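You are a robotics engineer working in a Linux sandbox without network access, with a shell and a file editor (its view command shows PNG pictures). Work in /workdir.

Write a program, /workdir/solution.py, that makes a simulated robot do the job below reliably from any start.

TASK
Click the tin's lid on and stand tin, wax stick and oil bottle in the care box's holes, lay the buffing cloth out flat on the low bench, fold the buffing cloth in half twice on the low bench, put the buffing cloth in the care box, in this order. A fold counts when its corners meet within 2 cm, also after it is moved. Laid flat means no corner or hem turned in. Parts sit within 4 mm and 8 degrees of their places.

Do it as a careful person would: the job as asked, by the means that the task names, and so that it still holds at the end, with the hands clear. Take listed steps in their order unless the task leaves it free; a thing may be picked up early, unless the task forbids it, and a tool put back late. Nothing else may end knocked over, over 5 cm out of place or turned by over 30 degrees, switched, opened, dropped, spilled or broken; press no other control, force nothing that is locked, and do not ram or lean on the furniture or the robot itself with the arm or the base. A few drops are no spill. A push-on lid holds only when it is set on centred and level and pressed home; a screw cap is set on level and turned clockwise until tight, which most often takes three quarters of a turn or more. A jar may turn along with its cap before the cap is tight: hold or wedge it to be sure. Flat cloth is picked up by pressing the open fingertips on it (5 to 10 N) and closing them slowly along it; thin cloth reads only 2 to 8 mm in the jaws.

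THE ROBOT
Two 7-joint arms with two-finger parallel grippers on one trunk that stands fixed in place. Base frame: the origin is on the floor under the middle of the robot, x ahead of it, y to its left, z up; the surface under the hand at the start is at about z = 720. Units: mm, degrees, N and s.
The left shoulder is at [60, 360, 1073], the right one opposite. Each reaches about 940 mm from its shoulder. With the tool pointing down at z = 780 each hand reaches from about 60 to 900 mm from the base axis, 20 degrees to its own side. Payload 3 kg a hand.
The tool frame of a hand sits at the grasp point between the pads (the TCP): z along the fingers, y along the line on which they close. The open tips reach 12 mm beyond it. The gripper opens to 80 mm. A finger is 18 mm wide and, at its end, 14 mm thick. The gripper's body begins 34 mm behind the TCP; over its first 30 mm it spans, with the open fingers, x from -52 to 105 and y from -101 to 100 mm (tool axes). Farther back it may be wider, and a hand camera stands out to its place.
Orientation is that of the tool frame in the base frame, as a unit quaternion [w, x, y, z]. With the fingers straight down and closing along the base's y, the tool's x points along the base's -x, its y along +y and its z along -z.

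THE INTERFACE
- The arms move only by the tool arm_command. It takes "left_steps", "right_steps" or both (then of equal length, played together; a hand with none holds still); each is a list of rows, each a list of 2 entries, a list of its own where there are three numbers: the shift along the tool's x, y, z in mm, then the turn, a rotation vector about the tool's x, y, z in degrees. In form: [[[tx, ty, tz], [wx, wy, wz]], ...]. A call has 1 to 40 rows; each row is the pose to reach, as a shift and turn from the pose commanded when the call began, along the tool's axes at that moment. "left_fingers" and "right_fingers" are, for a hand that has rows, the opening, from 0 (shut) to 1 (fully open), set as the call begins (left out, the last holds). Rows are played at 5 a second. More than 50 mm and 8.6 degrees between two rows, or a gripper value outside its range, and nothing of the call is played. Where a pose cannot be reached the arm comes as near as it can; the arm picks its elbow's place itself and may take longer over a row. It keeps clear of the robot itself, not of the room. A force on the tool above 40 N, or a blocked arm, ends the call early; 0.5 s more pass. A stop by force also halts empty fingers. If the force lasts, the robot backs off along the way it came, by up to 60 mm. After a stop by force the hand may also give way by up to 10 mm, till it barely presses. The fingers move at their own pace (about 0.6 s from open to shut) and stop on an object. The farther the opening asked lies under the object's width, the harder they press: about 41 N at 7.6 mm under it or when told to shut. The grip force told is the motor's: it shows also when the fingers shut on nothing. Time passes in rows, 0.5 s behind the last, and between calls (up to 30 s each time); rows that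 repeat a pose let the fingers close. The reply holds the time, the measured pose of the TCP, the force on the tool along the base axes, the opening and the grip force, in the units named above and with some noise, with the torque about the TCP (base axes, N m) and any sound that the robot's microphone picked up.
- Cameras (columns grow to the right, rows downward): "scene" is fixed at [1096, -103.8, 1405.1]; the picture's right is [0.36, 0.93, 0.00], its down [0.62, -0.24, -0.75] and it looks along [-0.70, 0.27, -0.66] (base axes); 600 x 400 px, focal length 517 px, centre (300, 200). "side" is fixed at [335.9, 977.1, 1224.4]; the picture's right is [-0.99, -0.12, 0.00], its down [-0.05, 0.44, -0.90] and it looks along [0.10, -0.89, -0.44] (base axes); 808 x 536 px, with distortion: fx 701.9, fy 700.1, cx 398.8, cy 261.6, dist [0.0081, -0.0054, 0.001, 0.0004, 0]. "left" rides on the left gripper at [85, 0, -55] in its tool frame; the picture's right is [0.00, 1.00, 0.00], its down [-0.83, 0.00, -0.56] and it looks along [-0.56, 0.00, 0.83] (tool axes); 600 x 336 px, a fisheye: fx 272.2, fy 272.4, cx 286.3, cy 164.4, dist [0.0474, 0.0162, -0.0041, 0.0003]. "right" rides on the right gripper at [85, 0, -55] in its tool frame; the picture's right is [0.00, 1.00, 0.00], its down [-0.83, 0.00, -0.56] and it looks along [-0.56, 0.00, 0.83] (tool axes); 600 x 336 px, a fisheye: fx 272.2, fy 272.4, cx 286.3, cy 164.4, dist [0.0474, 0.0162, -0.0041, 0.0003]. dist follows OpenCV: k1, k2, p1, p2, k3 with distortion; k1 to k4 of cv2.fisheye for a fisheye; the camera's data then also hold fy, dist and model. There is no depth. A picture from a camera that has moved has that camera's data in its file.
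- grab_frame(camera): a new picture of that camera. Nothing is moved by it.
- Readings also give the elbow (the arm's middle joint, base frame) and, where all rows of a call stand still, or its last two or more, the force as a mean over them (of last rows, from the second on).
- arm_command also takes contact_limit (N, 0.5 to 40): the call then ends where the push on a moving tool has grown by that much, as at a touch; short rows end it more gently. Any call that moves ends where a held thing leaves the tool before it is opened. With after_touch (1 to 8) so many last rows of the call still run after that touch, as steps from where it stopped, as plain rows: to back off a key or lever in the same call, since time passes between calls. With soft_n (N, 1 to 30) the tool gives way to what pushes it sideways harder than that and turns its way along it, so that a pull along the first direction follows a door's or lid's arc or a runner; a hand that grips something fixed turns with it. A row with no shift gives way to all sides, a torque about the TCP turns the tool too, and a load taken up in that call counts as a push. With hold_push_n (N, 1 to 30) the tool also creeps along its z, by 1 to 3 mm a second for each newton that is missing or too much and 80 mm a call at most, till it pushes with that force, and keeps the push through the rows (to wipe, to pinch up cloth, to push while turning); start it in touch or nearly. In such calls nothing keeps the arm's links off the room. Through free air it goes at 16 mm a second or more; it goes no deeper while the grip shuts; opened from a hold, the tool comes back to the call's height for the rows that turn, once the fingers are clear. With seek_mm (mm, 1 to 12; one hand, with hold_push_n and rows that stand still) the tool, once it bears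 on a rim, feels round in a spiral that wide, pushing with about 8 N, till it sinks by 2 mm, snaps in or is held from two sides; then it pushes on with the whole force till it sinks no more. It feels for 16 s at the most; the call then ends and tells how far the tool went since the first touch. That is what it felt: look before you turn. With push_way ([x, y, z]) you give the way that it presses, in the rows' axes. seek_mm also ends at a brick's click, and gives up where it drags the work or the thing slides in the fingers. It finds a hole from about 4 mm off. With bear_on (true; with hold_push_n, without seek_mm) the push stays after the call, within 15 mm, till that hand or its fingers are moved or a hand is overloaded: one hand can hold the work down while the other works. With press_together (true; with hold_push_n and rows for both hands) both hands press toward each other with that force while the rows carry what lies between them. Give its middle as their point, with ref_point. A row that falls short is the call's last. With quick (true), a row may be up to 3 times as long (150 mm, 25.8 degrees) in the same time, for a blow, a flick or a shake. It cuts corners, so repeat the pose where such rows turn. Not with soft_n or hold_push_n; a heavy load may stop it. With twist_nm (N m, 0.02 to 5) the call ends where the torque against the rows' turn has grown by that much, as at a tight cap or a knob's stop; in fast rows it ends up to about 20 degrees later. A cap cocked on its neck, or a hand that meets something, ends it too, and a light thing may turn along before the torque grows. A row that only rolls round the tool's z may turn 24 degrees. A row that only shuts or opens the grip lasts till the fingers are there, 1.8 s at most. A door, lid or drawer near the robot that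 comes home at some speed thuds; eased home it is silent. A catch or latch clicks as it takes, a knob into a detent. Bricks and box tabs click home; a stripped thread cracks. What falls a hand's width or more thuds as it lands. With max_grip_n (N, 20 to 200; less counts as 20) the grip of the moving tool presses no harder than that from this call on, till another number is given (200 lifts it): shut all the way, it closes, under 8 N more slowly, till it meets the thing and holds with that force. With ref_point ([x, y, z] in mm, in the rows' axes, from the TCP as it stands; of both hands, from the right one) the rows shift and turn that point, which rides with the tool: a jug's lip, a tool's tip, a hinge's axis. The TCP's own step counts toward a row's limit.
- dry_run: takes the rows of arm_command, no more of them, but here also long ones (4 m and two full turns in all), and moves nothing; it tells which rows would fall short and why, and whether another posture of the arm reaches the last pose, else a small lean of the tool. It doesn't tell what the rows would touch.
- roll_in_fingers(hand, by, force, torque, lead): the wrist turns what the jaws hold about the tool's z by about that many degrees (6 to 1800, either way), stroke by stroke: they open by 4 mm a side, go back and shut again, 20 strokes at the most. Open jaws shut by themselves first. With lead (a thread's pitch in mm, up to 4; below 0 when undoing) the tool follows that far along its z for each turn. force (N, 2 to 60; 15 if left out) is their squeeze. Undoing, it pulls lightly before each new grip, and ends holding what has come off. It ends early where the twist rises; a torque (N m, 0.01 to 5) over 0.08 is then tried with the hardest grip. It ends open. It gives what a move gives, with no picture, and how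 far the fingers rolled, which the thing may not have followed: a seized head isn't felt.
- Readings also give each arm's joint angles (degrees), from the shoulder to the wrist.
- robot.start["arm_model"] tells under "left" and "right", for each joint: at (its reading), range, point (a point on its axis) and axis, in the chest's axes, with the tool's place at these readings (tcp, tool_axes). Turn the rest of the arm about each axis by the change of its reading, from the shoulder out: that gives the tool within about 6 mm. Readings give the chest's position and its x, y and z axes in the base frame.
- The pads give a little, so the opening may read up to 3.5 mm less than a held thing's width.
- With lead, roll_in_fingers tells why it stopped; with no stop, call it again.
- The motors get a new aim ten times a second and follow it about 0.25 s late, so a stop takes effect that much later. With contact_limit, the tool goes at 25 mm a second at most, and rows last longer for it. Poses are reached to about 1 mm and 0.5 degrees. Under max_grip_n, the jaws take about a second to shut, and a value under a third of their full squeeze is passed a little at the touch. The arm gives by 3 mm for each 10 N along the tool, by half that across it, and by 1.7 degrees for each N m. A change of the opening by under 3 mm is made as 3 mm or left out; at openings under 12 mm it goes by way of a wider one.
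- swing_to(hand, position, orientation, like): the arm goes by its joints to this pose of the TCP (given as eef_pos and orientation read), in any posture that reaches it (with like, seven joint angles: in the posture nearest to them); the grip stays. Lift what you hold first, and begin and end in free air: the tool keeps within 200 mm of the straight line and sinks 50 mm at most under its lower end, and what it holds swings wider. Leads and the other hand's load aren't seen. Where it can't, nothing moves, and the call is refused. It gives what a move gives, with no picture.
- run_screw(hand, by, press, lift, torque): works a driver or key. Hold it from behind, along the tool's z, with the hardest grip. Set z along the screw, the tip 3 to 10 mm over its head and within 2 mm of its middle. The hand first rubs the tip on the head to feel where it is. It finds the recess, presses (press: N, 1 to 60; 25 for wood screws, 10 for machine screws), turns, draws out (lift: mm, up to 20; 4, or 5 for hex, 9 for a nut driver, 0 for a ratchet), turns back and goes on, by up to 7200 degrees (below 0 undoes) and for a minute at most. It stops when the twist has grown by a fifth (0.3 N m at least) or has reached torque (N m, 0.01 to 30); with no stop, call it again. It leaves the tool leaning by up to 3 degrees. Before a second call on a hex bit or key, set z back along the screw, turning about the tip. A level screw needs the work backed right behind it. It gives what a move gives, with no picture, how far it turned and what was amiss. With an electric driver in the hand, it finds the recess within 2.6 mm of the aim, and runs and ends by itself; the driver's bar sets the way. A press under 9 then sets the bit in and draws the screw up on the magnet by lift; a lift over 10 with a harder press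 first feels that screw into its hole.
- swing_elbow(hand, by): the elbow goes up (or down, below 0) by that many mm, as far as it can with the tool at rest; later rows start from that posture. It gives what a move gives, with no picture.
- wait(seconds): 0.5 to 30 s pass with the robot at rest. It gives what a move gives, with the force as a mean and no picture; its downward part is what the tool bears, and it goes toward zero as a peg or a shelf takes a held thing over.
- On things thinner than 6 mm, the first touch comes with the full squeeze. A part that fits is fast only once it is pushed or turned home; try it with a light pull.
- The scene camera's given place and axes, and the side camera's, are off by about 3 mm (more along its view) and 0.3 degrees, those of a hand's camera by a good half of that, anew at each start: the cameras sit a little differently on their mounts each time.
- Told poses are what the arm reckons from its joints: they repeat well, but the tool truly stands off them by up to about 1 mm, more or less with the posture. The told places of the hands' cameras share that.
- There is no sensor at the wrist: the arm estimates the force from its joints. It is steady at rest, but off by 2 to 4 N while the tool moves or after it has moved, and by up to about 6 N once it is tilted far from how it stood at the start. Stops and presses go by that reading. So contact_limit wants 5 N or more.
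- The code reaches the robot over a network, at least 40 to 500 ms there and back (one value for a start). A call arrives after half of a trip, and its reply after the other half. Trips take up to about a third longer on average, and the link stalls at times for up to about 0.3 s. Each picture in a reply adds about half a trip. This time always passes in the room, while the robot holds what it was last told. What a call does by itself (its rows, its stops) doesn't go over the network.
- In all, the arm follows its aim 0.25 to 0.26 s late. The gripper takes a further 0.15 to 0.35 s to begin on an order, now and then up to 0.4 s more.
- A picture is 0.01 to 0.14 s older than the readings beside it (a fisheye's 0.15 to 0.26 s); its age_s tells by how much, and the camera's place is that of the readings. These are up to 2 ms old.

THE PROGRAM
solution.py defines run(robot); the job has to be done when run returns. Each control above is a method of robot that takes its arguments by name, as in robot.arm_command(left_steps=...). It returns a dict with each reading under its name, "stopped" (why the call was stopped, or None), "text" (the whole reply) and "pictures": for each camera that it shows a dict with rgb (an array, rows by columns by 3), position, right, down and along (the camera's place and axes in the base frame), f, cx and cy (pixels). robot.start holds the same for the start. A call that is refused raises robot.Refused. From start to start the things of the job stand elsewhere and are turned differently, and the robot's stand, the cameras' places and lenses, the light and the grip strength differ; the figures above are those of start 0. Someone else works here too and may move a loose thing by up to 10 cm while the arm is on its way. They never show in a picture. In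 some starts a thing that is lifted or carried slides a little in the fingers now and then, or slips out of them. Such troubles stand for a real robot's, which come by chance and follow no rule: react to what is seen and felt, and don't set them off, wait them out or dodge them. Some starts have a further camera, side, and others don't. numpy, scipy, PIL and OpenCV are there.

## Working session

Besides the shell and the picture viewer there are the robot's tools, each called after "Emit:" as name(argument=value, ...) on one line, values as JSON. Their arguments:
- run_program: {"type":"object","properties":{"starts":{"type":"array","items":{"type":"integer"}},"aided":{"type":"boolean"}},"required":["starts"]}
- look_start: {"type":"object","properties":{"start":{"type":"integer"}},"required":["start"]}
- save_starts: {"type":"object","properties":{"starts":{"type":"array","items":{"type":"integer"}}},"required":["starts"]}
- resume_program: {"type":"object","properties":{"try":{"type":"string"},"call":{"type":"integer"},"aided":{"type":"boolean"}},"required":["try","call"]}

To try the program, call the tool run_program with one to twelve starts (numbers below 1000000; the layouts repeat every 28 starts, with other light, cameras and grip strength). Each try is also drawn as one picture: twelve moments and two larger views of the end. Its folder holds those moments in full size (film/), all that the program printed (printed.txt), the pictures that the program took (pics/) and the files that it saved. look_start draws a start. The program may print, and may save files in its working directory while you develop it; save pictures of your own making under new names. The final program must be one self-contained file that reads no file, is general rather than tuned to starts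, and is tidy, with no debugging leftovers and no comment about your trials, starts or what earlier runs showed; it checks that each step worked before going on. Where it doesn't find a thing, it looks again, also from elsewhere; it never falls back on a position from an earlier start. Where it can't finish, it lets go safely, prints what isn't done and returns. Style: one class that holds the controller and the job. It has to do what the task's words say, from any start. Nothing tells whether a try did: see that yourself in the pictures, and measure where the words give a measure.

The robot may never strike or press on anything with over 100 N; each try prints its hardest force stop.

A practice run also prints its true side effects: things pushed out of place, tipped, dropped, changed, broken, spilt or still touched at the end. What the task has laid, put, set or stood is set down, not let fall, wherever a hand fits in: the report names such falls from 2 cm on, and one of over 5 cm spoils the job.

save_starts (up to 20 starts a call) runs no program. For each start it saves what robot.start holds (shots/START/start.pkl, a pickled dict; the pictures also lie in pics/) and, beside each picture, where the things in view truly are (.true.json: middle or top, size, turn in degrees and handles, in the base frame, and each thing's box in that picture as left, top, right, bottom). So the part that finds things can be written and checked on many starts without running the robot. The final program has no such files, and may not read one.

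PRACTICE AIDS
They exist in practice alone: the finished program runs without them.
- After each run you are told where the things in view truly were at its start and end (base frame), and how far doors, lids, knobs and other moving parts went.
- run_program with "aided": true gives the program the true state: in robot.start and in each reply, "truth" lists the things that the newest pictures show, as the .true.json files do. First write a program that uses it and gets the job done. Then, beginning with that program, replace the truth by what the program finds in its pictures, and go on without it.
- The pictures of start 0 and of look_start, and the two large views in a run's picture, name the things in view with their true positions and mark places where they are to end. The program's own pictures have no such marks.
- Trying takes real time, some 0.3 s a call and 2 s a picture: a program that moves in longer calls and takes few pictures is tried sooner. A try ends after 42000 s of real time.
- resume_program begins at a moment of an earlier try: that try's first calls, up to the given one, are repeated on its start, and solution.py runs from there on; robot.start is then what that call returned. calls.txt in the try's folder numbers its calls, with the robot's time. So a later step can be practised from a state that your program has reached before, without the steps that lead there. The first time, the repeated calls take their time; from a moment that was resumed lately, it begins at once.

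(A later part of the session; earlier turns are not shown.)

```bash
cd /workdir; cat src/g_rigid.py
```

```text
    # ---------------------------------------------------------------- finding the box and the things

    def in_box(self, x, y, z):
        return self.box.middle + self.box.axes @ (x, y, z)

    def seat(self, name):
        return self.in_box(*HOLES[name][:2], FLOOR + height(name) / 2)

    def in_hole(self, name, pose):
        return name in HOLES and tilt(pose) < 1 and np.linalg.norm(pose.middle - self.seat(name)) < 5

    def find_box(self):
        """Finds the box, and from its holes how far the left camera sits off its told place."""
        self.camera_error['left'] = np.zeros(2)
        for target in ((540, 60), (540, -120), (560, 240), (660, 60)):
            self.box = spot_box(self.look('left', self.viewpoint(at(target, INSERT), 440)))
            if self.box:
                over = self.in_box(5, 116, INSERT + 150)
                views = [self.look('left', (over, tool(side))) for side in (235, 145, 55)]
                self.box, error, contrast = fit_box(views, self.box)
                log('box', self.box.middle.round(1), round(azimuth(self.box.axes[:, 0]), 1), 'camera', error.round(1), 'contrast %.2f' % contrast)  #D
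                if contrast > 0.25:
                    self.camera_error['left'] = error
                    return
        raise RuntimeError('the care box was not found')

    def survey(self, names, around=None):
        """Looks for things from three sides: all over the board and the bench, or close round a point."""
        self.rise('left', 880)
        self.unwind('left')
        if around is None:
            views = [(self.in_box(-20, 200, BOARD), 320, 90, 30), (self.in_box(0, 200, BOARD), 320, 180, 30),
                     (self.in_box(50, 150, BOARD), 430, 180, 0)]
        else:
            views = [(around, 260, 80, 15), (around, 260, 190, 15), (around, 280, 135, -10),
                     (around, 300, 180, 35), (around, 300, 120, 35)]
        poses = [pose for pose in (self.viewpoint(*view) for view in views) if at_ease('left', pose)][:3]
        pictures = [self.look('left', pose) for pose in poses if self.can_follow('left', [pose])][::-1]
        for name in names:
            self.things.pop(name, None)
        for name in sorted(names, key=list(PROFILES).index):
            pose = search(name, pictures, self.box, self.things) if len(pictures) > 1 else None
            dev_thing(self, name, pose, 'survey')  #D
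            if pose and pose.match > (0.5 if name == 'lid' else 0.08):
                self.things[name] = pose

    def find(self, name):
        """Makes sure that a thing's place is known; unless it stands upright, it is looked at from close by."""
        for around in (None, self.in_box(-60, 330, BOARD), self.in_box(200, 200, BOARD), self.in_box(0, 0, BOARD)):
            if name not in self.things:
                self.survey([name], around)
        if name in self.things and tilt(self.things[name]) > 1:
            self.survey([name], self.things[name].middle)
        if name not in self.things:
            raise RuntimeError(f'the {name} was not found')
        return self.things[name]

    def confirm(self, name, picture):
        """Refits a thing in a close picture, and tells how far it moved; forgets it if it is no longer there."""
        old = self.things.pop(name)
        middle, spread = old.middle, np.array([4, 4, 0, 0, 0, 8])
        if tilt(old) < 1:
            middle = at(middle, terrain(self.box, outside(name, old)).max() + height(name) / 2)
        above = RIM - 4 if self.in_hole(name, old) else 0
        pose = climb(matcher(name, [picture], 4, self.things, above=above), middle, old.axes, spread)
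        pose = climb(matcher(name, [picture], 1.5, self.things, above=above), pose.middle, pose.axes, spread / 4, 8, 30)
        dev_thing(self, name, pose, 'confirm')  #D
        if pose.match < (0.6 if name == 'lid' else 0.15):
            raise RuntimeError(f'the {name} is no longer in its place')
        self.things[name] = pose
        return np.linalg.norm(pose.middle - old.middle)

    def obstacles(self, name, pose, ground):
        """Points of what stands round a pose, but for the named thing and the ground that it rests on."""
        points = grid(pose[0] - 250, pose[0] + 250, 0, 3).reshape(-1, 3)
        points[:, 2] = terrain(self.box, points)
        level = points[:, 2] <= ground + 1
        points[level & (np.linalg.norm(points[:, :2] - pose[0][:2], axis=1) < 75), 2] -= 10
        keep = ~level | (np.arange(len(points)) % 7 == 0)
        return np.vstack([points[keep]] + [outside(other, p) for other, p in self.things.items() if other != name])

    def choose(self, hand, name, poses, width, ground, before=(), enough=8):
        """Of some poses, the first that is clear enough of all else and in reach; failing that, the clearest."""
        gaps = [min(hand_gap(pose, width, self.obstacles(name, pose, ground)), enough) for pose in poses]
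        order = [k for k in np.argsort(np.negative(gaps), kind='stable') if gaps[k] > 0.5 and at_ease(hand, poses[k])]
        for k in order[:10]:
            if self.can_follow(hand, [*before, raised(poses[k], 100), poses[k]]):
                log('   chose', k, 'gap %.1f' % gaps[k], 'side %.0f' % twist(hand, *poses[k])[1])  #D
                return poses[k]
        return None

    # ---------------------------------------------------------------- picking and placing

    def grip_poses(self, name, lean=0):
        """Ways to take a thing: from above if it stands, else across it with the hand leaning toward its top."""
        thing = self.things[name]
        axis = thing.axes[:, 2]
        if tilt(thing) < 1:
            point = thing.middle + (GRIP_HEIGHT[name] - height(name) / 2) * UP
            sides = np.arange(45, 300, 15.0) if name != 'stick' else azimuth(thing.axes[:, 0]) + np.arange(0, 360, 90)
            return [(point, tool(side)) for side in sorted(sides, key=lambda side: abs(wrap(side - 165)))]
        point = thing.middle + axis * (height(name) / 2 - (12 if squat(name) else 18))
        point[2] = max(point[2], outside(name, thing)[:, 2].min() + 14.5 + 9 * np.sin(np.radians(lean)))
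        return [(point, tool(azimuth(axis) + flip, lean, azimuth(-axis))) for flip in (0, 180)]

    def ground_under(self, name):
        return terrain(self.box, outside(name, self.things[name])).min()

    def pick(self, hand, name, grip):
        """Takes a thing by the given pose, which follows the thing if a last look shows it a little elsewhere."""
        width = 2 * radius(name)
        self.rise(hand, 865)
        hover = raised(grip, max(outside(name, self.things[name])[:, 2].max() + 45 - grip[0][2], 60))
        self.move({hand: (at(grip[0], max(hover[0][2], 865)), grip[1])}, {hand: hover}, rest=2, fingers={hand: 80})
        old = self.things[name]
        if self.confirm(name, self.picture(hand)) > 12:
            raise RuntimeError(f'the {name} has been moved')
        thing = self.things[name]
        spin = thing.axes @ old.axes.T if name == 'stick' or tilt(thing) > 1 else np.eye(3)
        grip = thing.middle + spin @ (grip[0] - old.middle), spin @ grip[1]
        self.settle(hand, raised(grip, 32), fingers={hand: min(width + 18, 80)})
        if self.move({hand: grip}, step=8, contact_limit=8):
            self.things.pop(name)
            raise RuntimeError(f'the fingers met something on the way to the {name}')
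        self.stay([hand], 3, 0)
        del self.things[name]
        if abs(self.opening(hand) - width + 1) > 5:
            raise RuntimeError(f'the {name} is not in the fingers')
        position, axes = self.pose(hand)
        middle = (thing.middle - position) @ axes * (1, 0, 1)
        self.load = SimpleNamespace(name=name, hand=hand, middle=middle, axes=axes.T @ thing.axes)

    def holding_at(self, middle, axes):
        """The hand's pose, turned as given, that puts the middle of its load at a point."""
        return middle - axes @ self.load.middle, axes

    def carry(self, pose, over=0):
        """Carries the load to a pose, clear of what stands on the way."""
        hand, name = self.load.hand, self.load.name
        start = self.aim[hand]
        way = np.linspace(start[0], pose[0], 20)
        tops = [outside(other, thing)[:, 2].max() for other, thing in self.things.items()
                if np.linalg.norm(way[:, :2] - thing.middle[:2], axis=1).min() < 85]
        z = max(max([RIM, *tops]) + 14 + GRIP_HEIGHT[name], 820, start[0][2] + over)
        self.move({hand: (at(start[0], z), start[1])}, {hand: (at(pose[0], max(z, pose[0][2])), pose[1])},
                  {hand: pose}, step=30, rest=2)

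    def release(self, spare=20):
        hand, self.load = self.load.hand, None
        self.stay([hand], 2, min(self.opening(hand) + spare, 80))
        position, axes = self.aim[hand]
        self.move({hand: (position - 35 * axes[:, 2], axes)}, step=12)

    def set_down(self, pose):
        """Sets the load down at a pose, by touch, and lets go."""
        hand, name = self.load.hand, self.load.name
        self.carry(raised(pose, 15))
        self.move({hand: raised(pose, -12)}, step=4, contact_limit=6)
        position, axes = self.pose(hand)
        self.things[name] = SimpleNamespace(middle=position + axes @ self.load.middle, axes=axes @ self.load.axes)
        self.release()

    def free_spots(self, name):
        """Places on the bench in front of the board that the left hand reaches with ease."""
        spots = [self.in_box(x, y, BENCH) for x in (215, 245, 275) for y in (150, 200, 100, 50, 0, -50)]
        spots = [spot for spot in spots if np.linalg.norm(spot[:2] - SHOULDER['left']) < 775
                 and all(np.linalg.norm(spot[:2] - p.middle[:2]) > 90 for o, p in self.things.items() if o != name)]
        return sorted(spots, key=lambda spot: np.linalg.norm(spot[:2] - SHOULDER['left']) > 730)

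    def resting_poses(self, name, grip, lean, sides):
        """Poses of a hand with this grip that rest the thing on a free spot, leaning as given toward each side."""
        thing = self.things[name]
        axis = thing.axes[:, 2]
        spin = azimuth(axis) if tilt(thing) > 1 else azimuth(grip[1][:, 0])
        tip = turn(heading(spin + 90), lean - tilt(thing))
        lowest = ((outside(name, thing) - grip[0]) @ tip.T)[:, 2].min()
        poses = []
        for spot in self.free_spots(name):
            for side in sides:
                change = turn(UP, side - spin) @ tip
                poses.append((at(spot + change @ (grip[0] - thing.middle), BENCH - lowest), change @ grip[1]))
        return poses

    def stand_up(self, name):
        """Moves a thing to a free spot: upright if a hand can manage that, else lying so that it can next time."""
        slope, width, ground = tilt(self.things[name]), 2 * radius(name) + 18, self.ground_under(name)
        rock = 22 if squat(name) else 0
        if slope < 50:
            ways = [(hand, min(slope, lean), 0, range(55, 415, 45)) for hand in SHOULDER for lean in (30, 15, 0)]
        else:
            ways = [('left', 24, rock, (55, 40, 70)), ('left', 0, 90, (55,)), ('right', 0, 90, (55,))]
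        self.unwind('left')
        for hand, lean, end_lean, sides in ways:
            if hand == 'right':
                self.park('left')
            for option in self.grip_poses(name, lean)[:1 if end_lean < 90 < 2 * slope else 6]:
                grip = self.choose(hand, name, [option], width, ground, enough=3)
                rest = grip and self.choose(hand, name, self.resting_poses(name, grip, end_lean, sides), width, BENCH,
                                            [raised(grip, 100)])
                if rest:
                    self.pick(hand, name, grip)
                    self.set_down(rest)
                    if hand == 'right':
                        self.park(hand)
                    return self.survey([name], self.things[name].middle)
        self.things.pop(name)
        raise RuntimeError(f'no hand can get at the {name}')

    def standing(self, name, firmly=False):
        """Has a thing stand upright in the left hand's reach, and if asked wholly on one level, as it must to be pressed on."""
        for _ in range(4):
            thing = self.find(name)
            ring = thing.middle + (radius(name) - 2) * np.array([heading(a) for a in range(0, 360, 20)])
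            handy = at_ease('left', (at(thing.middle, 880), tool(180)))
            if tilt(thing) < 1 and handy and not (firmly and np.ptp(terrain(self.box, ring)) > 0):
                return
            self.stand_up(name)
        raise RuntimeError(f'the {name} does not stand')

    def take(self, name):
        self.unwind('left')
        grip = self.choose('left', name, self.grip_poses(name), 2 * radius(name) + 18, self.ground_under(name))
        if grip is None:
            self.things.pop(name)
            raise RuntimeError(f'the left hand cannot get at the {name}')
        self.pick('left', name, grip)

    def put_aside(self):
        """Sets the load down on a free spot, turned as it is."""
        hand, name = self.load.hand, self.load.name
        axes = self.aim[hand][1]
        lowest = outside(name, SimpleNamespace(middle=0, axes=axes @ self.load.axes))[:, 2].min()
        poses = [self.holding_at(at(spot, BENCH - lowest), axes) for spot in self.free_spots(name)]
        pose = self.choose(hand, name, poses, 2 * radius(name) + 18, BENCH)
        if pose is None:
            raise RuntimeError(f'there is no free spot for the {name}')
        self.set_down(pose)

    # ---------------------------------------------------------------- lid, tin, wax stick and bottle

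    def over_tin(self, axes):
        """The hand's pose, turned as given, with the lid in it home on the tin."""
        rise = height('tin') - height('open tin') / 2 - height('lid') / 2
        return self.holding_at(self.things['open tin'].middle + rise * UP, axes)

    def press_lid(self, home):
        """Sets the lid on, feels for the rim if it sits high, and presses; tells whether it clicked."""
        self.settle('left', raised(home, 16))
        self.sounds = ''
        self.move({'left': raised(home, -6)}, step=3, contact_limit=6)
        log('   lid touch', (self.pose('left')[0] - home[0]).round(1))  #D
        if self.pose('left')[0][2] > home[0][2] + 4:
            self.stay(['left'], 3, hold_push_n=10, seek_mm=4)
            log('   lid seek', (self.pose('left')[0] - home[0]).round(1))  #D
        if 'snap' not in self.sounds and self.pose('left')[0][2] < home[0][2] + 4:
            self.stay(['left'], 8, hold_push_n=30)
            if 'snap' not in self.sounds:
                self.move({'left': raised(self.aim['left'], -16)}, step=1, contact_limit=40)
        log('   lid pressed', (self.pose('left')[0] - home[0]).round(1), self.sounds)  #D
        return 'snap' in self.sounds

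    def close_tin(self):
        """Clicks the lid on, and is left holding the shut tin by it."""
        self.standing('open tin', firmly=True)
        self.standing('lid')
        self.take('lid')
        side = azimuth(self.aim['left'][1][:, 0])
        sides = sorted(np.arange(45, 300, 15.0), key=lambda s: abs(wrap(s - side)))
        home = self.choose('left', 'open tin', [self.over_tin(tool(s)) for s in sides], 70, BOARD)
        if home is None:
            raise RuntimeError('the lid cannot be brought over the tin')
        for shift in (0, 2.5, -2.5):
            self.carry(raised(home, 70))
            if self.confirm('open tin', self.picture('left')) > 12:
                raise RuntimeError('the tin has been moved')
            home = self.over_tin(home[1])
            if self.press_lid((home[0] + shift * home[1][:, 0], home[1])):
                position, axes = self.pose('left')
                self.load.name, self.lid_on = 'tin', True
                self.load.middle = (self.things.pop('open tin').middle + 2 * UP - position) @ axes * (1, 0, 1)
                self.load.middle[2] = GRIP_HEIGHT['tin'] - height('tin') / 2
                return
        raise RuntimeError('the lid did not click')

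    def stow(self, name):
        """Stands a thing in its hole."""
        if not self.load:
            if self.in_hole(name, self.find(name)):
                return
            self.standing(name)
            self.take(name)
        axes = self.aim['left'][1]
        if name == 'stick':
            spins = wrap(azimuth(self.box.axes[:, 0]) - azimuth((axes @ self.load.axes)[:, 0]) + np.arange(0, 360, 90))
        else:
            spins = np.arange(-180, 180, 6.0)
        poses = [self.holding_at(self.seat(name), turn(UP, spin) @ axes) for spin in sorted(spins, key=abs)]
        home = self.choose('left', name, poses, self.opening('left') + 7, FLOOR, enough=3)
        if home is None:
            raise RuntimeError(f'the {name} cannot be brought over its hole')
        depth = INSERT - FLOOR
        self.carry(raised(home, depth + 30))
        self.picture('left')  #D
        self.settle('left', raised(home, depth + 6))
        self.move({'left': raised(home, -6)}, step=3, contact_limit=6)
        log('   insert', name, (self.pose('left')[0] - home[0]).round(1))  #D
        if self.pose('left')[0][2] > home[0][2] + 5:
            self.stay(['left'], 3, hold_push_n=8, seek_mm=4)
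            log('   seek', name, (self.pose('left')[0] - home[0]).round(1))  #D
        if self.pose('left')[0][2] > home[0][2] + 10:
            raise RuntimeError(f'the {name} did not go into its hole')
        self.things[name] = SimpleNamespace(middle=self.seat(name), axes=self.box.axes)
        self.release(7)
        self.move({'left': raised(home, 70)}, rest=2, fingers={'left': 80})
        self.confirm(name, self.picture('left'))
        if not self.in_hole(name, self.things[name]):
            del self.things[name]
            raise RuntimeError(f'the {name} does not stand in its hole')
```

```bash
cd /workdir; cat src/h_cloth.py
```

```text
    # ---------------------------------------------------------------- handling the cloth

    def see_cloth(self):
        """The outline of the cloth on the bench, from high above."""
        self.unwind('left')
        pictures = []
        for spots in (((10, 480), (190, 480)), ((30, 150), (250, 250), (250, 700))):
            pictures += [self.overlook(self.in_box(x, y, BENCH), 470) for x, y in spots]
            try:
                return cloth_outline(pictures, self.in_box(130, 400, BENCH), 600, 2)
            except RuntimeError:
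                continue
        raise RuntimeError('the cloth was not found')

    def holds_cloth(self, hand):
        return 0.7 < self.opening(hand) < 25

    def pinch(self, poses, width):
        """Presses the open fingertips on the cloth and shuts them; gives the hands that then hold nothing."""
        self.move({hand: (at(p, 775), axes) for hand, (p, axes) in poses.items()},
                  {hand: (at(p, 741), axes) for hand, (p, axes) in poses.items()}, step=30,
                  fingers=dict.fromkeys(poses, width))
        self.stay(poses, 4, hold_push_n=7)
        self.stay(poses, 2, 0, hold_push_n=7)
        return [hand for hand in poses if not self.holds_cloth(hand)]

    @staticmethod
    def reaching(hand, point, side):
        """A hand at a point with its camera to one side, leaning no more than its reach asks."""
        near = extension(hand, (point, tool(side))) < 400
        for lean in range(0, 80, 3):
            if hand == 'right' and not near:
                skew = max(lean - 24, 0) * 0.55
                pose = point, tool(side - 0.5 * skew, lean, side + 180 - skew)
            else:
                pose = point, tool(side, -lean if near else lean, azimuth(point[:2] - SHOULDER[hand]))
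            if (228 if point[2] < RIM else 260) < extension(hand, pose) < 703:
                break
        return pose

    def at_corner(self, hand, point, along, inward, deeper=0, above=0):
        """The pose that pinches a corner, closing across the hem that runs along the given way."""
        grip = at(point + (DEV.a + deeper) * along + (DEV.b + deeper) * inward, BENCH + 13 + above)
        return self.reaching(hand, grip, azimuth(-along))

    def take_corners(self, corners):
        """Pinches corners, given for each hand as a point, the way along a hem and the way across it."""
        corners = dict(corners)
        for deeper in (0, 5, 10):
            hovers = {hand: self.at_corner(hand, *where, 0, 95) for hand, where in corners.items()}
            self.move(hovers, rest=2, fingers=dict.fromkeys(corners, 60))
            for hand, (point, along, inward) in corners.items():
                outline = cloth_outline([self.picture(hand)], point, 75, 1)
                tip = corner(outline, azimuth(-along - inward)).point
                if np.linalg.norm(tip - point) > 45:
                    raise RuntimeError('a corner of the cloth is no longer in its place')
                corners[hand] = tip, along, inward
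            missed = self.pinch({hand: self.at_corner(hand, *where, deeper) for hand, where in corners.items()}, DEV.w)
            for hand in corners:  #D
                self.picture(hand)  #D
            corners = {hand: corners[hand] for hand in missed}
            if not corners:
                return
            self.let_go(corners)
        raise RuntimeError('a corner of the cloth cannot be pinched')

    def take_near_corners(self, right, left):
        along = unit(left - right)
        inward = np.cross(along, UP)
        self.unwind('left')
        self.take_corners({'right': (right, along, inward), 'left': (left, -along, inward)})

    def spread(self, x, z, span, y=310):
        """Both hands at one x and height, the left one so far from the right."""
        right = at((x, self.box.middle[1] + y), z)
        return {'right': self.reaching('right', right, 270), 'left': self.reaching('left', right + (0, span, 0), 90)}

    def farthest(self, y, reach):
        """The x at which a line along x is so far from the right shoulder."""
        return SHOULDER['right'][0] + np.sqrt(reach ** 2 - (self.box.middle[1] + y - SHOULDER['right'][1]) ** 2)

    def lifted(self, hands, by):
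        return {hand: self.reaching(hand, self.aim[hand][0] + by * UP, azimuth(self.aim[hand][1][:, 0])) for hand in hands}

    def let_go(self, hands, width=40):
        self.stay(hands, 2, width)
        self.move(self.lifted(hands, 70), step=20)

    def withdraw_right(self):
        self.move(self.lifted(['right'], max(900 - self.aim['right'][0][2], 0)),
                  {'right': (at((430, self.box.middle[1] + 60), 1000), tool(270))})
        self.unwind('right')

    # ---------------------------------------------------------------- laying the cloth flat

    def hang_heap(self, outline):
        """The left hand takes the heap by an end and holds it up."""
        x, y, _ = ((outline - self.box.middle) @ self.box.axes).T
        reach = np.linalg.norm(outline[:, :2] - SHOULDER['left'], axis=1)
        free = (x > -175) & (y > 320) & (y < 690) & (reach > 330) & (reach < 770)
        end = outline[np.argmax(np.linalg.norm(outline - outline.mean(0), axis=1) + 1000 * free)]
        inward = unit(outline[np.linalg.norm(outline - end, axis=1) < 50].mean(0) - end)
        pose = end + 20 * inward, tool(120 + wrap(azimuth(inward) - 120, 180))
        self.unwind('left')
        self.move({'left': (at(pose[0], 830), pose[1])})
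        if self.pinch({'left': pose}, 50):
            raise RuntimeError('the heap was missed')
        top = at((480, min(self.box.middle[1] + 470, 360)), 1400)
        self.move({'left': raised(self.aim['left'], 150)},
                  {'left': (top, tool(90)), 'right': self.facing(at(top, 1080), 80, 370)}, rest=2, fingers={'right': 80})

    @staticmethod
    def facing(point, way, distance):
        """The pose from which the right camera looks level at a point."""
        axes = tool(way + 180, 56, way)
        return point - axes @ (distance * CAMERA_ALONG + CAMERA_AT), axes

    def catch_lowest_corner(self):
        """The right hand takes the lowest tip of the hanging cloth, which is a corner; tells how low it hung."""
        top, picture = self.aim['left'][0], self.picture('right')
        sight = lowest_sight(picture)
        tip = picture['position'] + sight * np.linalg.norm((top - picture['position'])[:2]) / np.linalg.norm(sight[:2])
        lift = np.clip(985 - tip[2], -120, 60)
        self.move({'left': raised(self.aim['left'], lift), 'right': self.facing(tip + lift * UP, 95, 270)}, rest=2)
        tip = tip + lift * UP
        for _ in range(3):
            pictures = [self.look('right', self.facing(tip, way, 270)) for way in (95, 45, 70)]
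            origins, sights = np.array([p['position'] for p in pictures]), np.array([lowest_sight(p) for p in pictures])
            tip, miss = meeting(origins, sights)
            tip[2] = (origins + sights * np.einsum('ij,ij->i', tip - origins, sights)[:, None])[:, 2].min()
            log('    tip', tip.round(), 'miss %.1f' % miss)  #D
            if np.linalg.norm((tip - top)[:2]) > 160 or tip[2] < 900:
                break
            grip, axes = tip + 13 * UP + 3 * heading(80), tool(260, 90, 80)
            self.move({'right': (grip - 110 * heading(80), axes)}, {'right': (grip, axes)}, step=30)
            self.stay(['right'], 3, 0)
            if self.holds_cloth('right'):
                return np.linalg.norm(self.aim['left'][0] - grip)
            self.move({'right': (grip - 130 * heading(80), axes)}, fingers={'right': 80})
        raise RuntimeError('the lowest corner of the cloth was not caught')

    def take_next_corner(self, length):
        """Drags the cloth down between both hands, so that a second corner points outward, and takes that."""
        span = length - 15
        slant = np.degrees(np.arccos(min(375 / span, 1)))
        along, outward = heading(90 - slant), heading(-slant)
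        start = at((min(690, self.farthest(310, 905)), self.box.middle[1] + 310), 1040)

        def line(point):
            return {'right': self.reaching('right', point, 270),
                    'left': self.reaching('left', point + span * along, 90 - slant)}
        self.move(line(start), step=40, rest=1)
        self.move(line(start + (-40, 0, -50)), line(start + (-170, 0, -170)), line(start + (-300, 0, -275)), step=30)
        self.let_go(['left'], width=80)
        held = at(self.aim['right'][0], BENCH + 2)
        picture = self.overlook(held + 200 * along + 200 * outward, 420)
        outline = cloth_outline([picture], held + 200 * along + 200 * outward, 300, 2)
        apex = corner(outline, azimuth(outward)).point
        hem = unit(held - apex)
        log('    apex', apex.round(), 'from held %.0f' % np.linalg.norm(held - apex), 'length %.0f' % length)  #D
        if not 250 < np.linalg.norm(held - apex) < 390:
            raise RuntimeError('no neighbouring corner came out')
        self.take_corners({'left': (apex, hem, np.cross(hem, UP))})

    def lay_outward(self, span=None):
        """Lets the hanging cloth down away from the robot, so that its free corners come to lie near and clean."""
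        end = min(self.farthest(310, 850), 760)
        start = max(end - 250, self.box.middle[0] - 150)
        self.move(self.lifted(SHOULDER, 110), self.spread(start, 1095, span or 285),
                  step=35, rest=1)
        if span is None:
            self.move({'left': (self.aim['left'][0] + (0, 55, 0), self.aim['left'][1])}, step=5, contact_limit=5)
            span = self.aim['left'][0][1] - self.aim['right'][0][1] - 8
            log('    span %.0f' % span)  #D
        self.move(self.spread(start + 55, 1055, span), self.spread(end, 1055 - (end - start - 55), span),
                  self.spread(end, 760, span), step=25)
        self.let_go(list(SHOULDER), width=60)

    def lay_inward(self, span):
        """Lets the hanging cloth down toward the robot, so that it lies flat."""
        end = np.clip(self.farthest(310, 835) - 320, self.box.middle[0] - 152, 420)
        start = min(end + 385, self.farthest(310, 925))
        self.move(self.lifted(SHOULDER, 110), self.spread(start - 150, 1095, span),
                  self.spread(start, 1090, span), step=35, rest=1)
        self.move(self.spread(start - 55, 1050, span), self.spread((start + end) / 2 - 25, 895, span),
                  self.spread(end, 739, span), step=25)
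        hands = list(SHOULDER)
        if DEV.release:
            self.stay(hands, 3, hold_push_n=4)
        if DEV.release == 2:
            self.move({hand: (self.aim[hand][0] - (DEV.w / 2, 0, 0), self.aim[hand][1]) for hand in hands}, step=6,
                      fingers=dict.fromkeys(hands, DEV.w), rest=1)
        self.let_go(hands, width=DEV.w)

    def flatten(self):
        """Lays the cloth flat, and gives its corners."""
        for _ in range(DEV.rounds):
            outline = self.see_cloth()
            corners, stray = quad(outline)
            log('  sheet area %.2f' % (area(outline) / CLOTH ** 2), sides(corners).round(), 'stray %.0f' % stray)  #D
            if abs(sides(corners) - CLOTH).max() < 14 and stray < 10:
                return corners
            right, left = corner(outline, 225), corner(outline, 135)
            span = np.linalg.norm(left.point - right.point)
            try:
                if area(outline) > 0.42 * CLOTH ** 2 and 270 < span < 375:
                    self.take_near_corners(right.point, left.point)
                    if right.clean and left.clean:
                        self.lay_inward(CLOTH - 2 * DEV.a - 6)
                    else:
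                        self.lay_outward()
                else:
                    self.hang_heap(outline)
                    self.take_next_corner(self.catch_lowest_corner())
                    self.lay_outward()
                self.withdraw_right()
            except RuntimeError as error:
                log('ERROR', error)  #D
                self.drop_cloth()
        return corners if area(outline) > 0.85 * CLOTH ** 2 else None

    def drop_cloth(self):
        """Lowers what the hands hold of the cloth on to the bench and lets go."""
        holding = [hand for hand in SHOULDER if self.holds_cloth(hand)]
        if 'right' in holding:
            self.move({hand: pose for hand, pose in self.spread(450, 770, 250, 350).items() if hand in holding}, step=30)
        else:
            self.stay(['right'], 1, 80)
            self.withdraw_right()
            if holding:
                self.move({'left': (self.in_box(60, 520, 770), tool(90))}, step=30)
        self.let_go(list(SHOULDER), width=80)
        self.withdraw_right()

    # ---------------------------------------------------------------- folding the cloth and putting it in

    def fold_outward(self, corners):
        """Both hands fold the near hem on to the far one."""
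        near, far = dict(right=corners[0], left=corners[1]), dict(right=corners[3], left=corners[2])
        self.take_near_corners(near['right'], near['left'])
        along = unit(far['left'] - far['right'])
        outward = np.cross(along, UP)
        inset = {'right': along, 'left': -along}

        def hands(back, z):
            return {hand: self.reaching(hand, at(far[hand] + (DEV.a + 2) * inset[hand] - back * outward, z),
                                        azimuth(-inset[hand])) for hand in far}

        def sight_corners():
            for hand in far:
                outline = cloth_outline([self.picture(hand)], far[hand], 90, 1.5)
                far[hand] = corner(outline, azimuth(outward - inset[hand])).point
            log('    far corners', far['right'].round(), far['left'].round())  #D
        excess = far['right'][0] - DEV.short - self.farthest(far['right'][1] + DEV.a - self.box.middle[1], 835)
        if excess > 0:
            self.move(hands(CLOTH - DEV.b + excess - 12, 790), step=20)
            far = {hand: point - excess * outward for hand, point in far.items()}
        self.move(hands(CLOTH - 75, 800), hands(CLOTH / 2, 875), hands(100, 830), step=25, rest=2)
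        sight_corners()
        self.move(hands(DEV.short, 752), hands(DEV.short, 742), step=15)
        for hand in far:  #D
            self.picture(hand)  #D
        if DEV.wipe:
            self.move(hands(DEV.short - 35, 742), step=8, fingers=dict.fromkeys(far, DEV.w))
        self.let_go(list(far), width=DEV.w)
        self.withdraw_right()

    def fold_sideways(self, corners):
        """The left hand folds the left end of the halved cloth on to its right end."""
        start, end = corners[1:3].mean(0), corners[[0, 3]].mean(0)
        way = unit(end - start)
        length = np.linalg.norm(end - start)
        side = azimuth(way) + DEV.side2
        lean = DEV.lean2
        pose = start + DEV.in2 * way, tool(side, lean, azimuth(way))
        self.unwind('left')
        self.move({'left': (at(pose[0], 830), pose[1])})
        if self.pinch({'left': pose}, DEV.w2):
            raise RuntimeError('the end of the cloth was missed')
        self.picture('left')  #D

        def hand(back, z, share):
            return {'left': (at(end - back * way, z), tool(side, lean * share, azimuth(way)))}
        self.move(hand(length - 75, 800, 0.6), hand(length / 2, 880, 0), hand(90, 835, -0.6), step=25)
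        self.picture('left')  #D
        self.move(hand(DEV.short2, 765, -1), hand(DEV.short2, 746, -1), step=15)
        self.picture('left')  #D
        self.let_go(['left'], width=DEV.w2)

    def put_in_box(self, corners):
        """Takes the folded cloth by its back, and lets it down flat into the box."""
        back = corners[1:3].mean(0)
        way = unit(corners[[0, 3]].mean(0) - back)
        pose = back + DEV.in3 * way, tool(azimuth(way) + 180 + DEV.side3)
        self.unwind('left')
        self.move({'left': (at(pose[0], 830), pose[1])})
        if self.pinch({'left': pose}, DEV.w3):
            raise RuntimeError('the folded cloth was missed')
        self.picture('left')  #D
        axes = tool(azimuth(self.box.axes[:, 0]) + 180 + DEV.side3)
        self.move({'left': (at(pose[0] + 70 * way, 830), pose[1])}, {'left': (at(pose[0] + 130 * way, 930), pose[1])},
                  {'left': (at(pose[0] + 130 * way, 1030), pose[1])}, {'left': (self.in_box(90, -40, 1030), axes)},
                  {'left': (self.in_box(90, -40, 930), axes)}, step=25, rest=2)
        self.picture('left')  #D
        self.move({'left': (self.in_box(55, -40, 890), axes)}, {'left': (self.in_box(-70, -40, 766), axes)}, step=15)
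        self.let_go(['left'], width=DEV.w3)
```

```bash
cd /workdir; cat src/d_see.py; cat src/i_job.py src/z_dev.py; cat dev/c1.py dev/build.sh
```

```text
def tint(rgb):
    """log(red / green) and log(blue / green) of each pixel."""
    logs = np.log(cv2.GaussianBlur(rgb.astype(np.float32), (0, 0), 0.6) + 6)
    return logs[..., [0, 2]] - logs[..., 1:2]


def bench_tint(picture):
    """The tint of the bench's wood in this camera: the commonest warm one among the light pixels on the bench."""
    pixels = project(picture, grid((350, -300), (900, 700), BENCH, 8))
    tints, light = sample(tint(picture['rgb']), pixels), sample(picture['rgb'], pixels).mean(2)
    seen = (light > 0) & (pixels[..., 1] < 220)
    tints = tints[seen & (light >= np.median(light[seen]))]
    warm = tints[tints[:, 0] - tints[:, 1] >= np.median(tints[:, 0] - tints[:, 1])]
    return np.median(warm, 0)


def prepare(picture, white, pose, opening):
    """The picture with its tints, and with a mask of the pixels that the hand itself does not cover."""
    clear = np.zeros(picture['rgb'].shape[:2], np.float32)
    clear[2:-25, 2:-2] = 1
    for side in (-1, 1):
        finger = [(x, side * (opening / 2 + y), z) for x in (-10, 10)
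                  for y, z in ((0, 12), (13, 12), (0, -8), (28, -22), (28, -34), (12, -34))]
        hull = cv2.convexHull(project(picture, np.array(finger) @ pose[1].T + pose[0]).round().astype(np.int32))
        cv2.fillConvexPoly(clear, hull, 0)
        cv2.polylines(clear, [hull], True, 0, 13)
    return dict(picture, clear=clear, tint=tint(picture['rgb']) - white)


def evidence(picture, colour):
    """From -1 (no) to 1 (yes) for each pixel: has it this colour? Greys are common, so they count for less."""
    if colour not in picture:
        u, v = picture['tint'][..., 0], picture['tint'][..., 1]
        if colour in ('grey', 'mirror'):
            doubt = np.clip(-0.5 * (u + 0.025), -0.012, 0.012) if colour == 'grey' else 0
            margin = np.minimum(0.24 - np.hypot(u + 0.07, v - 0.07), doubt)
        else:
            hue, tolerance, least = COLOURS[colour]
            saturation = np.hypot(u, v)
            off = np.abs(wrap(np.degrees(np.arctan2(v, u)) - hue))
            margin = np.minimum(saturation - least, np.radians(tolerance - off) * saturation)
        picture[colour] = (np.clip(margin / 0.04, -1, 1) * picture['clear']).astype(np.float32)
    return picture[colour]


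@lru_cache(maxsize=None)
def surface(name, step):
    """Points on a thing, about its middle, with their normals (as long as their areas) and colours."""
    points, normals, colours = [], [], []
    r0, z0 = 0, 0
    for r1, z1, colour in PROFILES[name]:
        rings = int(np.ceil(np.hypot(r1 - r0, z1 - z0) / step))
        for t in (np.arange(rings) + 0.5) / rings:
            r, z = r0 + t * (r1 - r0), z0 + t * (z1 - z0)
            count = 4 * int(np.ceil(r * 1.8 / step))
            for k in np.arange(count) + 0.5:
                if name == 'stick':
                    side, along = divmod(4 * k / count, 1)
                    out = heading(90 * side)
                    point, girth = r * (out + (2 * along - 1) * heading(90 * side + 90)), 8 * r
                else:
                    out = heading(360 * k / count)
                    point, girth = r * out, 2 * np.pi * r
                points.append(point + (z - height(name) / 2) * UP)
                normals.append(((z1 - z0) * out + (r0 - r1) * UP) * girth / count / rings)
                colours.append(colour)
        r0, z0 = r1, z1
    return np.array(points, np.float32), np.array(normals, np.float32), np.array(colours)


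def height(name):
    return PROFILES[name][-1][1]


def radius(name):
    return PROFILES[name][0][0]


def outside(name, pose, step=4):
    return surface(name, step)[0] @ pose.axes.T + pose.middle


def tilt(pose):
    return np.degrees(np.arccos(np.clip(pose.axes[2, 2], -1, 1)))


def terrain(box, points):
    """Height of the bench, the board or the box under these points."""
    x, y = np.moveaxis((points - box.middle) @ box.axes, -1, 0)[:2]
    z = np.where((abs(x) < 135) & (abs(y - 50) < 220), BOARD, BENCH)
    z = np.where((abs(x) < 120) & (abs(y) < 157.5), RIM, z)
    z = np.where((abs(x) < 112) & (abs(y + 37) < 112.5), FLOOR, z)
    z = np.where((abs(x) < 112) & (abs(y - 116) < 33.5), INSERT, z)
    for hole_x, hole_y, half in HOLES.values():
        z = np.where(np.hypot(x - hole_x, y - hole_y) < half + 5, FLOOR, z)
    return z


def squat(name):
    return height(name) < 2 * radius(name)


def matcher(name, pictures, step, others=None, box=None, above=0):
    """A function that rates many poses of a thing at once: their scores, and those of a perfect match.
    What other things cover, or what is not above a height, does not count. With a box given, a pose must rest."""
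    points, normals, colours = surface(name, step)
    kinds, kind = np.unique(colours, return_inverse=True)
    stacks = []
    for picture in pictures:
        most = np.ones_like(picture['clear'])
        for other, pose in (others or {}).items():
            hull = cv2.convexHull(project(picture, outside(other, pose)).round().astype(np.int32))
            cv2.fillConvexPoly(most, hull, -0.2)
            cv2.polylines(most, [hull], True, -0.2, 3)
        stacks.append(np.vstack([cv2.GaussianBlur(np.minimum(evidence(picture, k), most), (0, 0), 0.3 + 0.3 * step)
                                 for k in kinds]))

    def rate(middles, axes):
        axes = axes.astype(np.float32).transpose(0, 2, 1)
        where, facing = points @ axes + middles[:, None].astype(np.float32), normals @ axes
        facing *= where[..., 2:] > above
        score, best = 0, 0
        for picture, stack in zip(pictures, stacks):
            rows, columns = picture['clear'].shape
            sight = picture['position'].astype(np.float32) - where
            distance = np.linalg.norm(picture['position'] - middles, axis=1, keepdims=True)
            area = np.maximum(np.einsum('ijk,ijk->ij', facing, sight), 0) * picture['f'] ** 2 / distance ** 3
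            pixels = np.clip(project(picture, where), 0, (columns - 1, rows - 1)).astype(np.float32)
            best += (area * sample(picture['clear'], pixels)).sum(1)
            pixels[..., 1] += rows * kind
            score += (area * sample(stack, pixels)).sum(1)
        if box:
            gaps = np.sort(where[:, ::3, 2] - terrain(box, where[:, ::3]), axis=1)
            score -= 0.02 * best * (np.clip(gaps[:, 0] - 5, 0, 20) + np.clip(-gaps[:, gaps.shape[1] // 12] - 4, 0, 20))
        return score, best
    return rate


def climb(rate, middle, axes, spread, rounds=14, count=50):
    """The best pose nearby; spread gives the mm along and the degrees about x, y and z that are searched."""
    random = np.random.default_rng(0)
    mean, covariance = np.zeros(6), np.eye(6)
    for _ in range(rounds):
        tries = random.multivariate_normal(mean, covariance, count)
        steps = tries * spread
        turns = Rotation.from_rotvec(steps[:, 3:], degrees=True).as_matrix()
        good = tries[np.argsort(-rate(middle + steps[:, :3], turns @ axes)[0])[:count // 5]]
        covariance = 0.4 * covariance + 0.6 * (good - mean).T @ (good - mean) / len(good)
        mean = good.mean(0)
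    mean = mean * spread
    middle, axes = middle + mean[:3], Rotation.from_rotvec(mean[3:], degrees=True).as_matrix() @ axes
    score, best = (value[0] for value in rate(middle[None], axes[None]))
    return SimpleNamespace(middle=middle, axes=axes, score=score, match=score / max(best, 100))


def search(name, pictures, box, others):
    """Finds a thing, standing, leaning or lying, in pictures taken from two places or more."""
    plane = grid(box.middle - (230, 230, 0), box.middle + (400, 650, 0), BOARD + 15, 3)
    peaks = []
    for colour in TELLTALES[name]:
        for picture in pictures[:2]:
            heat = np.maximum(sample(evidence(picture, colour), project(picture, plane)), 0)
            heat = cv2.GaussianBlur(heat, (0, 0), 3)
            spots = np.argwhere((heat == cv2.dilate(heat, np.ones((13, 13)))) & (heat > 0.15))
            peaks += [plane[i, j] for i, j in sorted(spots, key=lambda s: -heat[s[0], s[1]])[:10]]
    random = np.random.default_rng(0)
    rough, rate = matcher(name, pictures, 8, others, box), matcher(name, pictures, 4, others, box)
    found = []
    for lean in (0, 30, 90, 180) if squat(name) else (0, 90):
        guesses = []
        for peak in peaks:
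            axes = Rotation.from_euler('ZY', [(a, lean) for a in random.uniform(0, 360, 150)], degrees=True).as_matrix()
            middles = peak + random.normal(0, 0.12 * height(name) + 6, (150, 3))
            middles[:, 2] = terrain(box, middles) + (radius(name) if lean == 90 else height(name) / 2)
            score = rough(middles, axes)[0]
            guesses.append((score.max(), middles[score.argmax()], axes[score.argmax()]))
        for _, middle, axes in sorted(guesses, key=lambda guess: -guess[0])[:3]:
            pose = climb(rate, middle, axes, (6, 6, 4, 12, 12, 20) if lean % 180 else (6, 6, 4, 0, 0, 20))
            if lean == 0 or (tilt(pose) > 15 if squat(name) else 50 < tilt(pose) < 130):
                found.append((pose.score * (1.15 if lean == 0 else 1), pose))
    return max(found, key=lambda entry: entry[0], default=(0, None))[1]


def warmth(picture):
    """High on the wood round the holes, low in them."""
    return picture['rgb'].astype(np.float32) @ np.array([1, 0, -0.7], np.float32)


def spot_box(picture):
    """The box's rough pose, by the pattern of its holes; None if it is not in the picture."""
    plane = grid((200, -500), (900, 600), INSERT, 2)
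    view = sample(warmth(picture), project(picture, plane))
    patch = grid((-130, -70), (130, 70), 0, 2)
    best = 0.45, None
    for yaw in range(-30, 31, 3):
        axes = turn(UP, yaw)
        x, y, _ = np.moveaxis(patch @ axes, -1, 0)
        wood = (abs(x) < 112) & (abs(y) < 33)
        for hole_x, _, half in HOLES.values():
            wood &= np.hypot(x - hole_x, y) > half
        likeness = cv2.matchTemplate(view, wood.astype(np.float32), cv2.TM_CCOEFF_NORMED)
        i, j = np.unravel_index(likeness.argmax(), likeness.shape)
        if likeness[i, j] > best[0]:
            middle = plane[i, j] + (130, 70, 0) - HOLES['tin'][1] * axes[:, 1]
            best = likeness[i, j], SimpleNamespace(middle=at(middle, 0), axes=axes)
    return best[1]


def fit_box(pictures, box):
    """Fits the rims of the holes in pictures taken with the hand turned differently.
    Gives the box's pose, how far the camera sits off its told place, and the contrast at the rims."""
    rims, normals = [], []
    for name, (x, y, half) in HOLES.items():
        for angle in np.arange(0, 360, 7.5) + 3.75:
            normal = heading(90 * round(angle / 90) if name == 'stick' else angle)
            rims.append((x, y, INSERT) + half * heading(angle) / (heading(angle) @ normal))
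            normals.append(normal)
    rims, normals = np.array(rims), np.array(normals)

    def contrast(v, images, width):
        total = 0
        for picture, image in zip(pictures, images):
            sides = np.stack([rims + width * normals, rims - width * normals]) @ turn(UP, v[2]).T + at(v, 0)
            outer, inner = sample(image, project(picture, sides - v[3] * picture['right'] - v[4] * picture['down']))
            total += np.tanh((outer - inner) / 50).mean()
        return total / len(pictures)

    v = np.array([*box.middle[:2], azimuth(box.axes[:, 0]), 0, 0])
    for width in (4, 2, 1):
        images = [cv2.GaussianBlur(warmth(picture), (0, 0), 0.7 * width) for picture in pictures]
        fit = minimize(lambda w: -contrast(w, images, width), v, method='Nelder-Mead',
                       options={'initial_simplex': v + np.vstack([np.zeros(5), np.eye(5) * width / 2]), 'xatol': 0.03})
        v = fit.x
    return SimpleNamespace(middle=at(v, 0), axes=turn(UP, v[2])), v[3:], -fit.fun

    # ---------------------------------------------------------------- the job

    def recover(self):
        """After a step has failed: sets down what is still held, and frees the hands."""
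        if self.load and self.opening(self.load.hand) > 8:
            self.put_aside()
        self.load = None
        for hand in SHOULDER:
            self.move({hand: raised(self.aim[hand], max(900 - self.aim[hand][0][2], 0))}, fingers={hand: 80})
        if self.aim['right'][0][1] > -300:
            self.park('right')

    def persist(self, step, *arguments, tries=4):
        for _ in range(tries - 1):
            try:
                return step(*arguments)
            except RuntimeError as error:
                log('ERROR', error)  #D
                self.recover()
        return step(*arguments)


import pickle, time, traceback
DEV = SimpleNamespace(n=0, truth=None, t=time.time())
TRUE = {'open tin': 'polish tin', 'tin': 'polish tin', 'lid': 'polish lid', 'stick': 'wax stick', 'bottle': 'oil bottle', 'cloth': 'buffing cloth', 'box': 'care box'}
def log(*a):
    with open('log.txt', 'a') as f: print(*a, file=f)
def true(name):
    for t in DEV.truth or []:
        if t['name'] == TRUE[name] and 'centre' in t: return t
def dev_call(job, paths, first, options):
    DEV.n += 1; r = job.reading; DEV.truth = r.get('truth')
    known = ('eef_pos', 'orientation', 'force', 'torque', 'opening', 'angles', 'elbow', 'chest', 'clock', 'text', 'pictures', 'truth', 'stopped', 'joints allow')
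    extra = {k: v for k, v in r.items() if not any(w in k for w in known)}
    for h, p in paths.items():
        pm, rm = job.pose(h); g = p[first:first + 40][-1]
        log(f'  #{DEV.n} {h[0]} t={r["clock"]} rt={time.time()-DEV.t:.0f} n={len(p)} {",".join(k[:6] for k in options)} at {pm.round()} err {(pm-g[0]).round(1)} {angle_between(rm, g[1]):.1f} F {np.round(r[h+"_contact_force"])} op {r[h+"_opening"]} J {np.round(r[h+"_joint angles"]).astype(int).tolist()} {r["stopped"] or ""} {extra or ""}')
def dev_dry(job, hand, poses, reply):
    DEV.n += 1
    bad = [v for k, v in reply.items() if 'fall short' in k]
    if bad: log(f'  #{DEV.n} dry {hand} {poses[-1][0].round()} side {twist(hand, *poses[-1])[1]:.0f} FAIL', str(bad)[:140])
def dev_picture(job, hand, picture, reply):
    DEV.n += 1; DEV.truth = reply.get('truth')
    import inspect
    note = [f.function for f in inspect.stack()[2:5] if f.function not in ('look', '<listcomp>')][0]
    log(f'  #{DEV.n} picture {hand} {note}', ' '.join(f"{k[0]}{np.array(true(k)['centre']).astype(int).tolist()}/{true(k)['tilt']}" for k in ('tin', 'lid', 'stick', 'bottle') if true(k)) if not getattr(DEV, 'cloth', 0) else '')
    if getattr(DEV, 'cloth', 0) and true('cloth'): t = true('cloth'); log('     cloth', np.array(t['own_corners']).astype(int).tolist(), 'top', t['top_z'], 'open', t['lies_open'])
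    pickle.dump({'pic': picture, 'truth': DEV.truth, 'white': job.white[hand], 'load': job.load and dict(vars(job.load)), 'last': {k: v for k, v in job.reading.items() if k not in ('pictures', 'text', 'arm_model')}}, open(f'p{DEV.n:03d}_{note}.pkl', 'wb'))
def dev_thing(job, name, pose, note):
    t = true(name)
    if pose is None: return log('   ', note, name, 'None')
    log('   ', note, name, pose.middle.round(1), 'tilt %.0f az %.0f match %.2f' % (tilt(pose), azimuth(pose.axes[:, 2 if tilt(pose) > 1 else 0]), pose.match), t and f"err {(pose.middle - t['centre']).round(1)} true tilt {t['tilt']}")


def closeups(job, corners, z=820):
    for k in corners:
        pose = job.viewpoint(at(k, BENCH), 200)
        if at_ease('left', pose): job.look('left', pose)

def run(robot):
    import os, re
    log(os.getcwd(), os.environ.get('PWD'))
    m = re.search(r'start(\d+)', os.getcwd()); v = int(m.group(1)) if m else int(round(robot.start['left_eef_pos'][0] * 10))
    DEV.a, DEV.b, DEV.w = ((14, 14, 28), (16, 20, 28))[v % 2]
    DEV.release = v % 3; DEV.rounds = 5; DEV.short = 20; DEV.wipe = (v // 2) % 2
    DEV.side2, DEV.lean2, DEV.in2, DEV.w2, DEV.short2 = ((270, 0, 20, 34, 20), (180, 30, 14, 34, 8))[(v // 3) % 2]
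    DEV.in3, DEV.w3, DEV.side3 = ((28, 44, 90), (20, 44, 0))[(v // 4) % 2]
    log('variant', {k: x for k, x in vars(DEV).items() if k not in ('truth', 't', 'n')})
    job = CareBoxJob(robot)
    try:
        job.park('right')
        job.find_box()
        job.survey(['lid', 'open tin', 'stick', 'bottle'])
        if not os.environ.get('NORIGID'):
            job.persist(job.close_tin)
            for name in HOLES: job.persist(job.stow, name)
    except Exception as e:
        log('FATAL', traceback.format_exc()[-600:])
        job.load = None; job.recover()
    DEV.cloth = 1
    try:
        corners = job.flatten()
        if corners is None: return
        job.overlook(corners.mean(0) + (30, 0, 0), 330)
        job.fold_outward(corners)
        corners, stray = quad(job.see_cloth()); log('  folded', sides(corners).round(), stray)
        job.overlook(corners.mean(0) + (30, 0, 0), 250)
        job.fold_sideways(corners)
        corners, stray = quad(job.see_cloth()); log('  folded twice', sides(corners).round(), stray)
        job.overlook(corners.mean(0) + (20, 0, 0), 220)
        job.put_in_box(corners)
        job.overlook(job.in_box(20, -40, FLOOR), 250)
    except Exception as e:
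        log('FATAL', traceback.format_exc()[-600:])
#!/bin/bash
# usage: build.sh main.py   (dev build)
cd /workdir; cat src/[a-y]_*.py src/z_dev.py "$@" > solution.py; python -m py_compile solution.py
```

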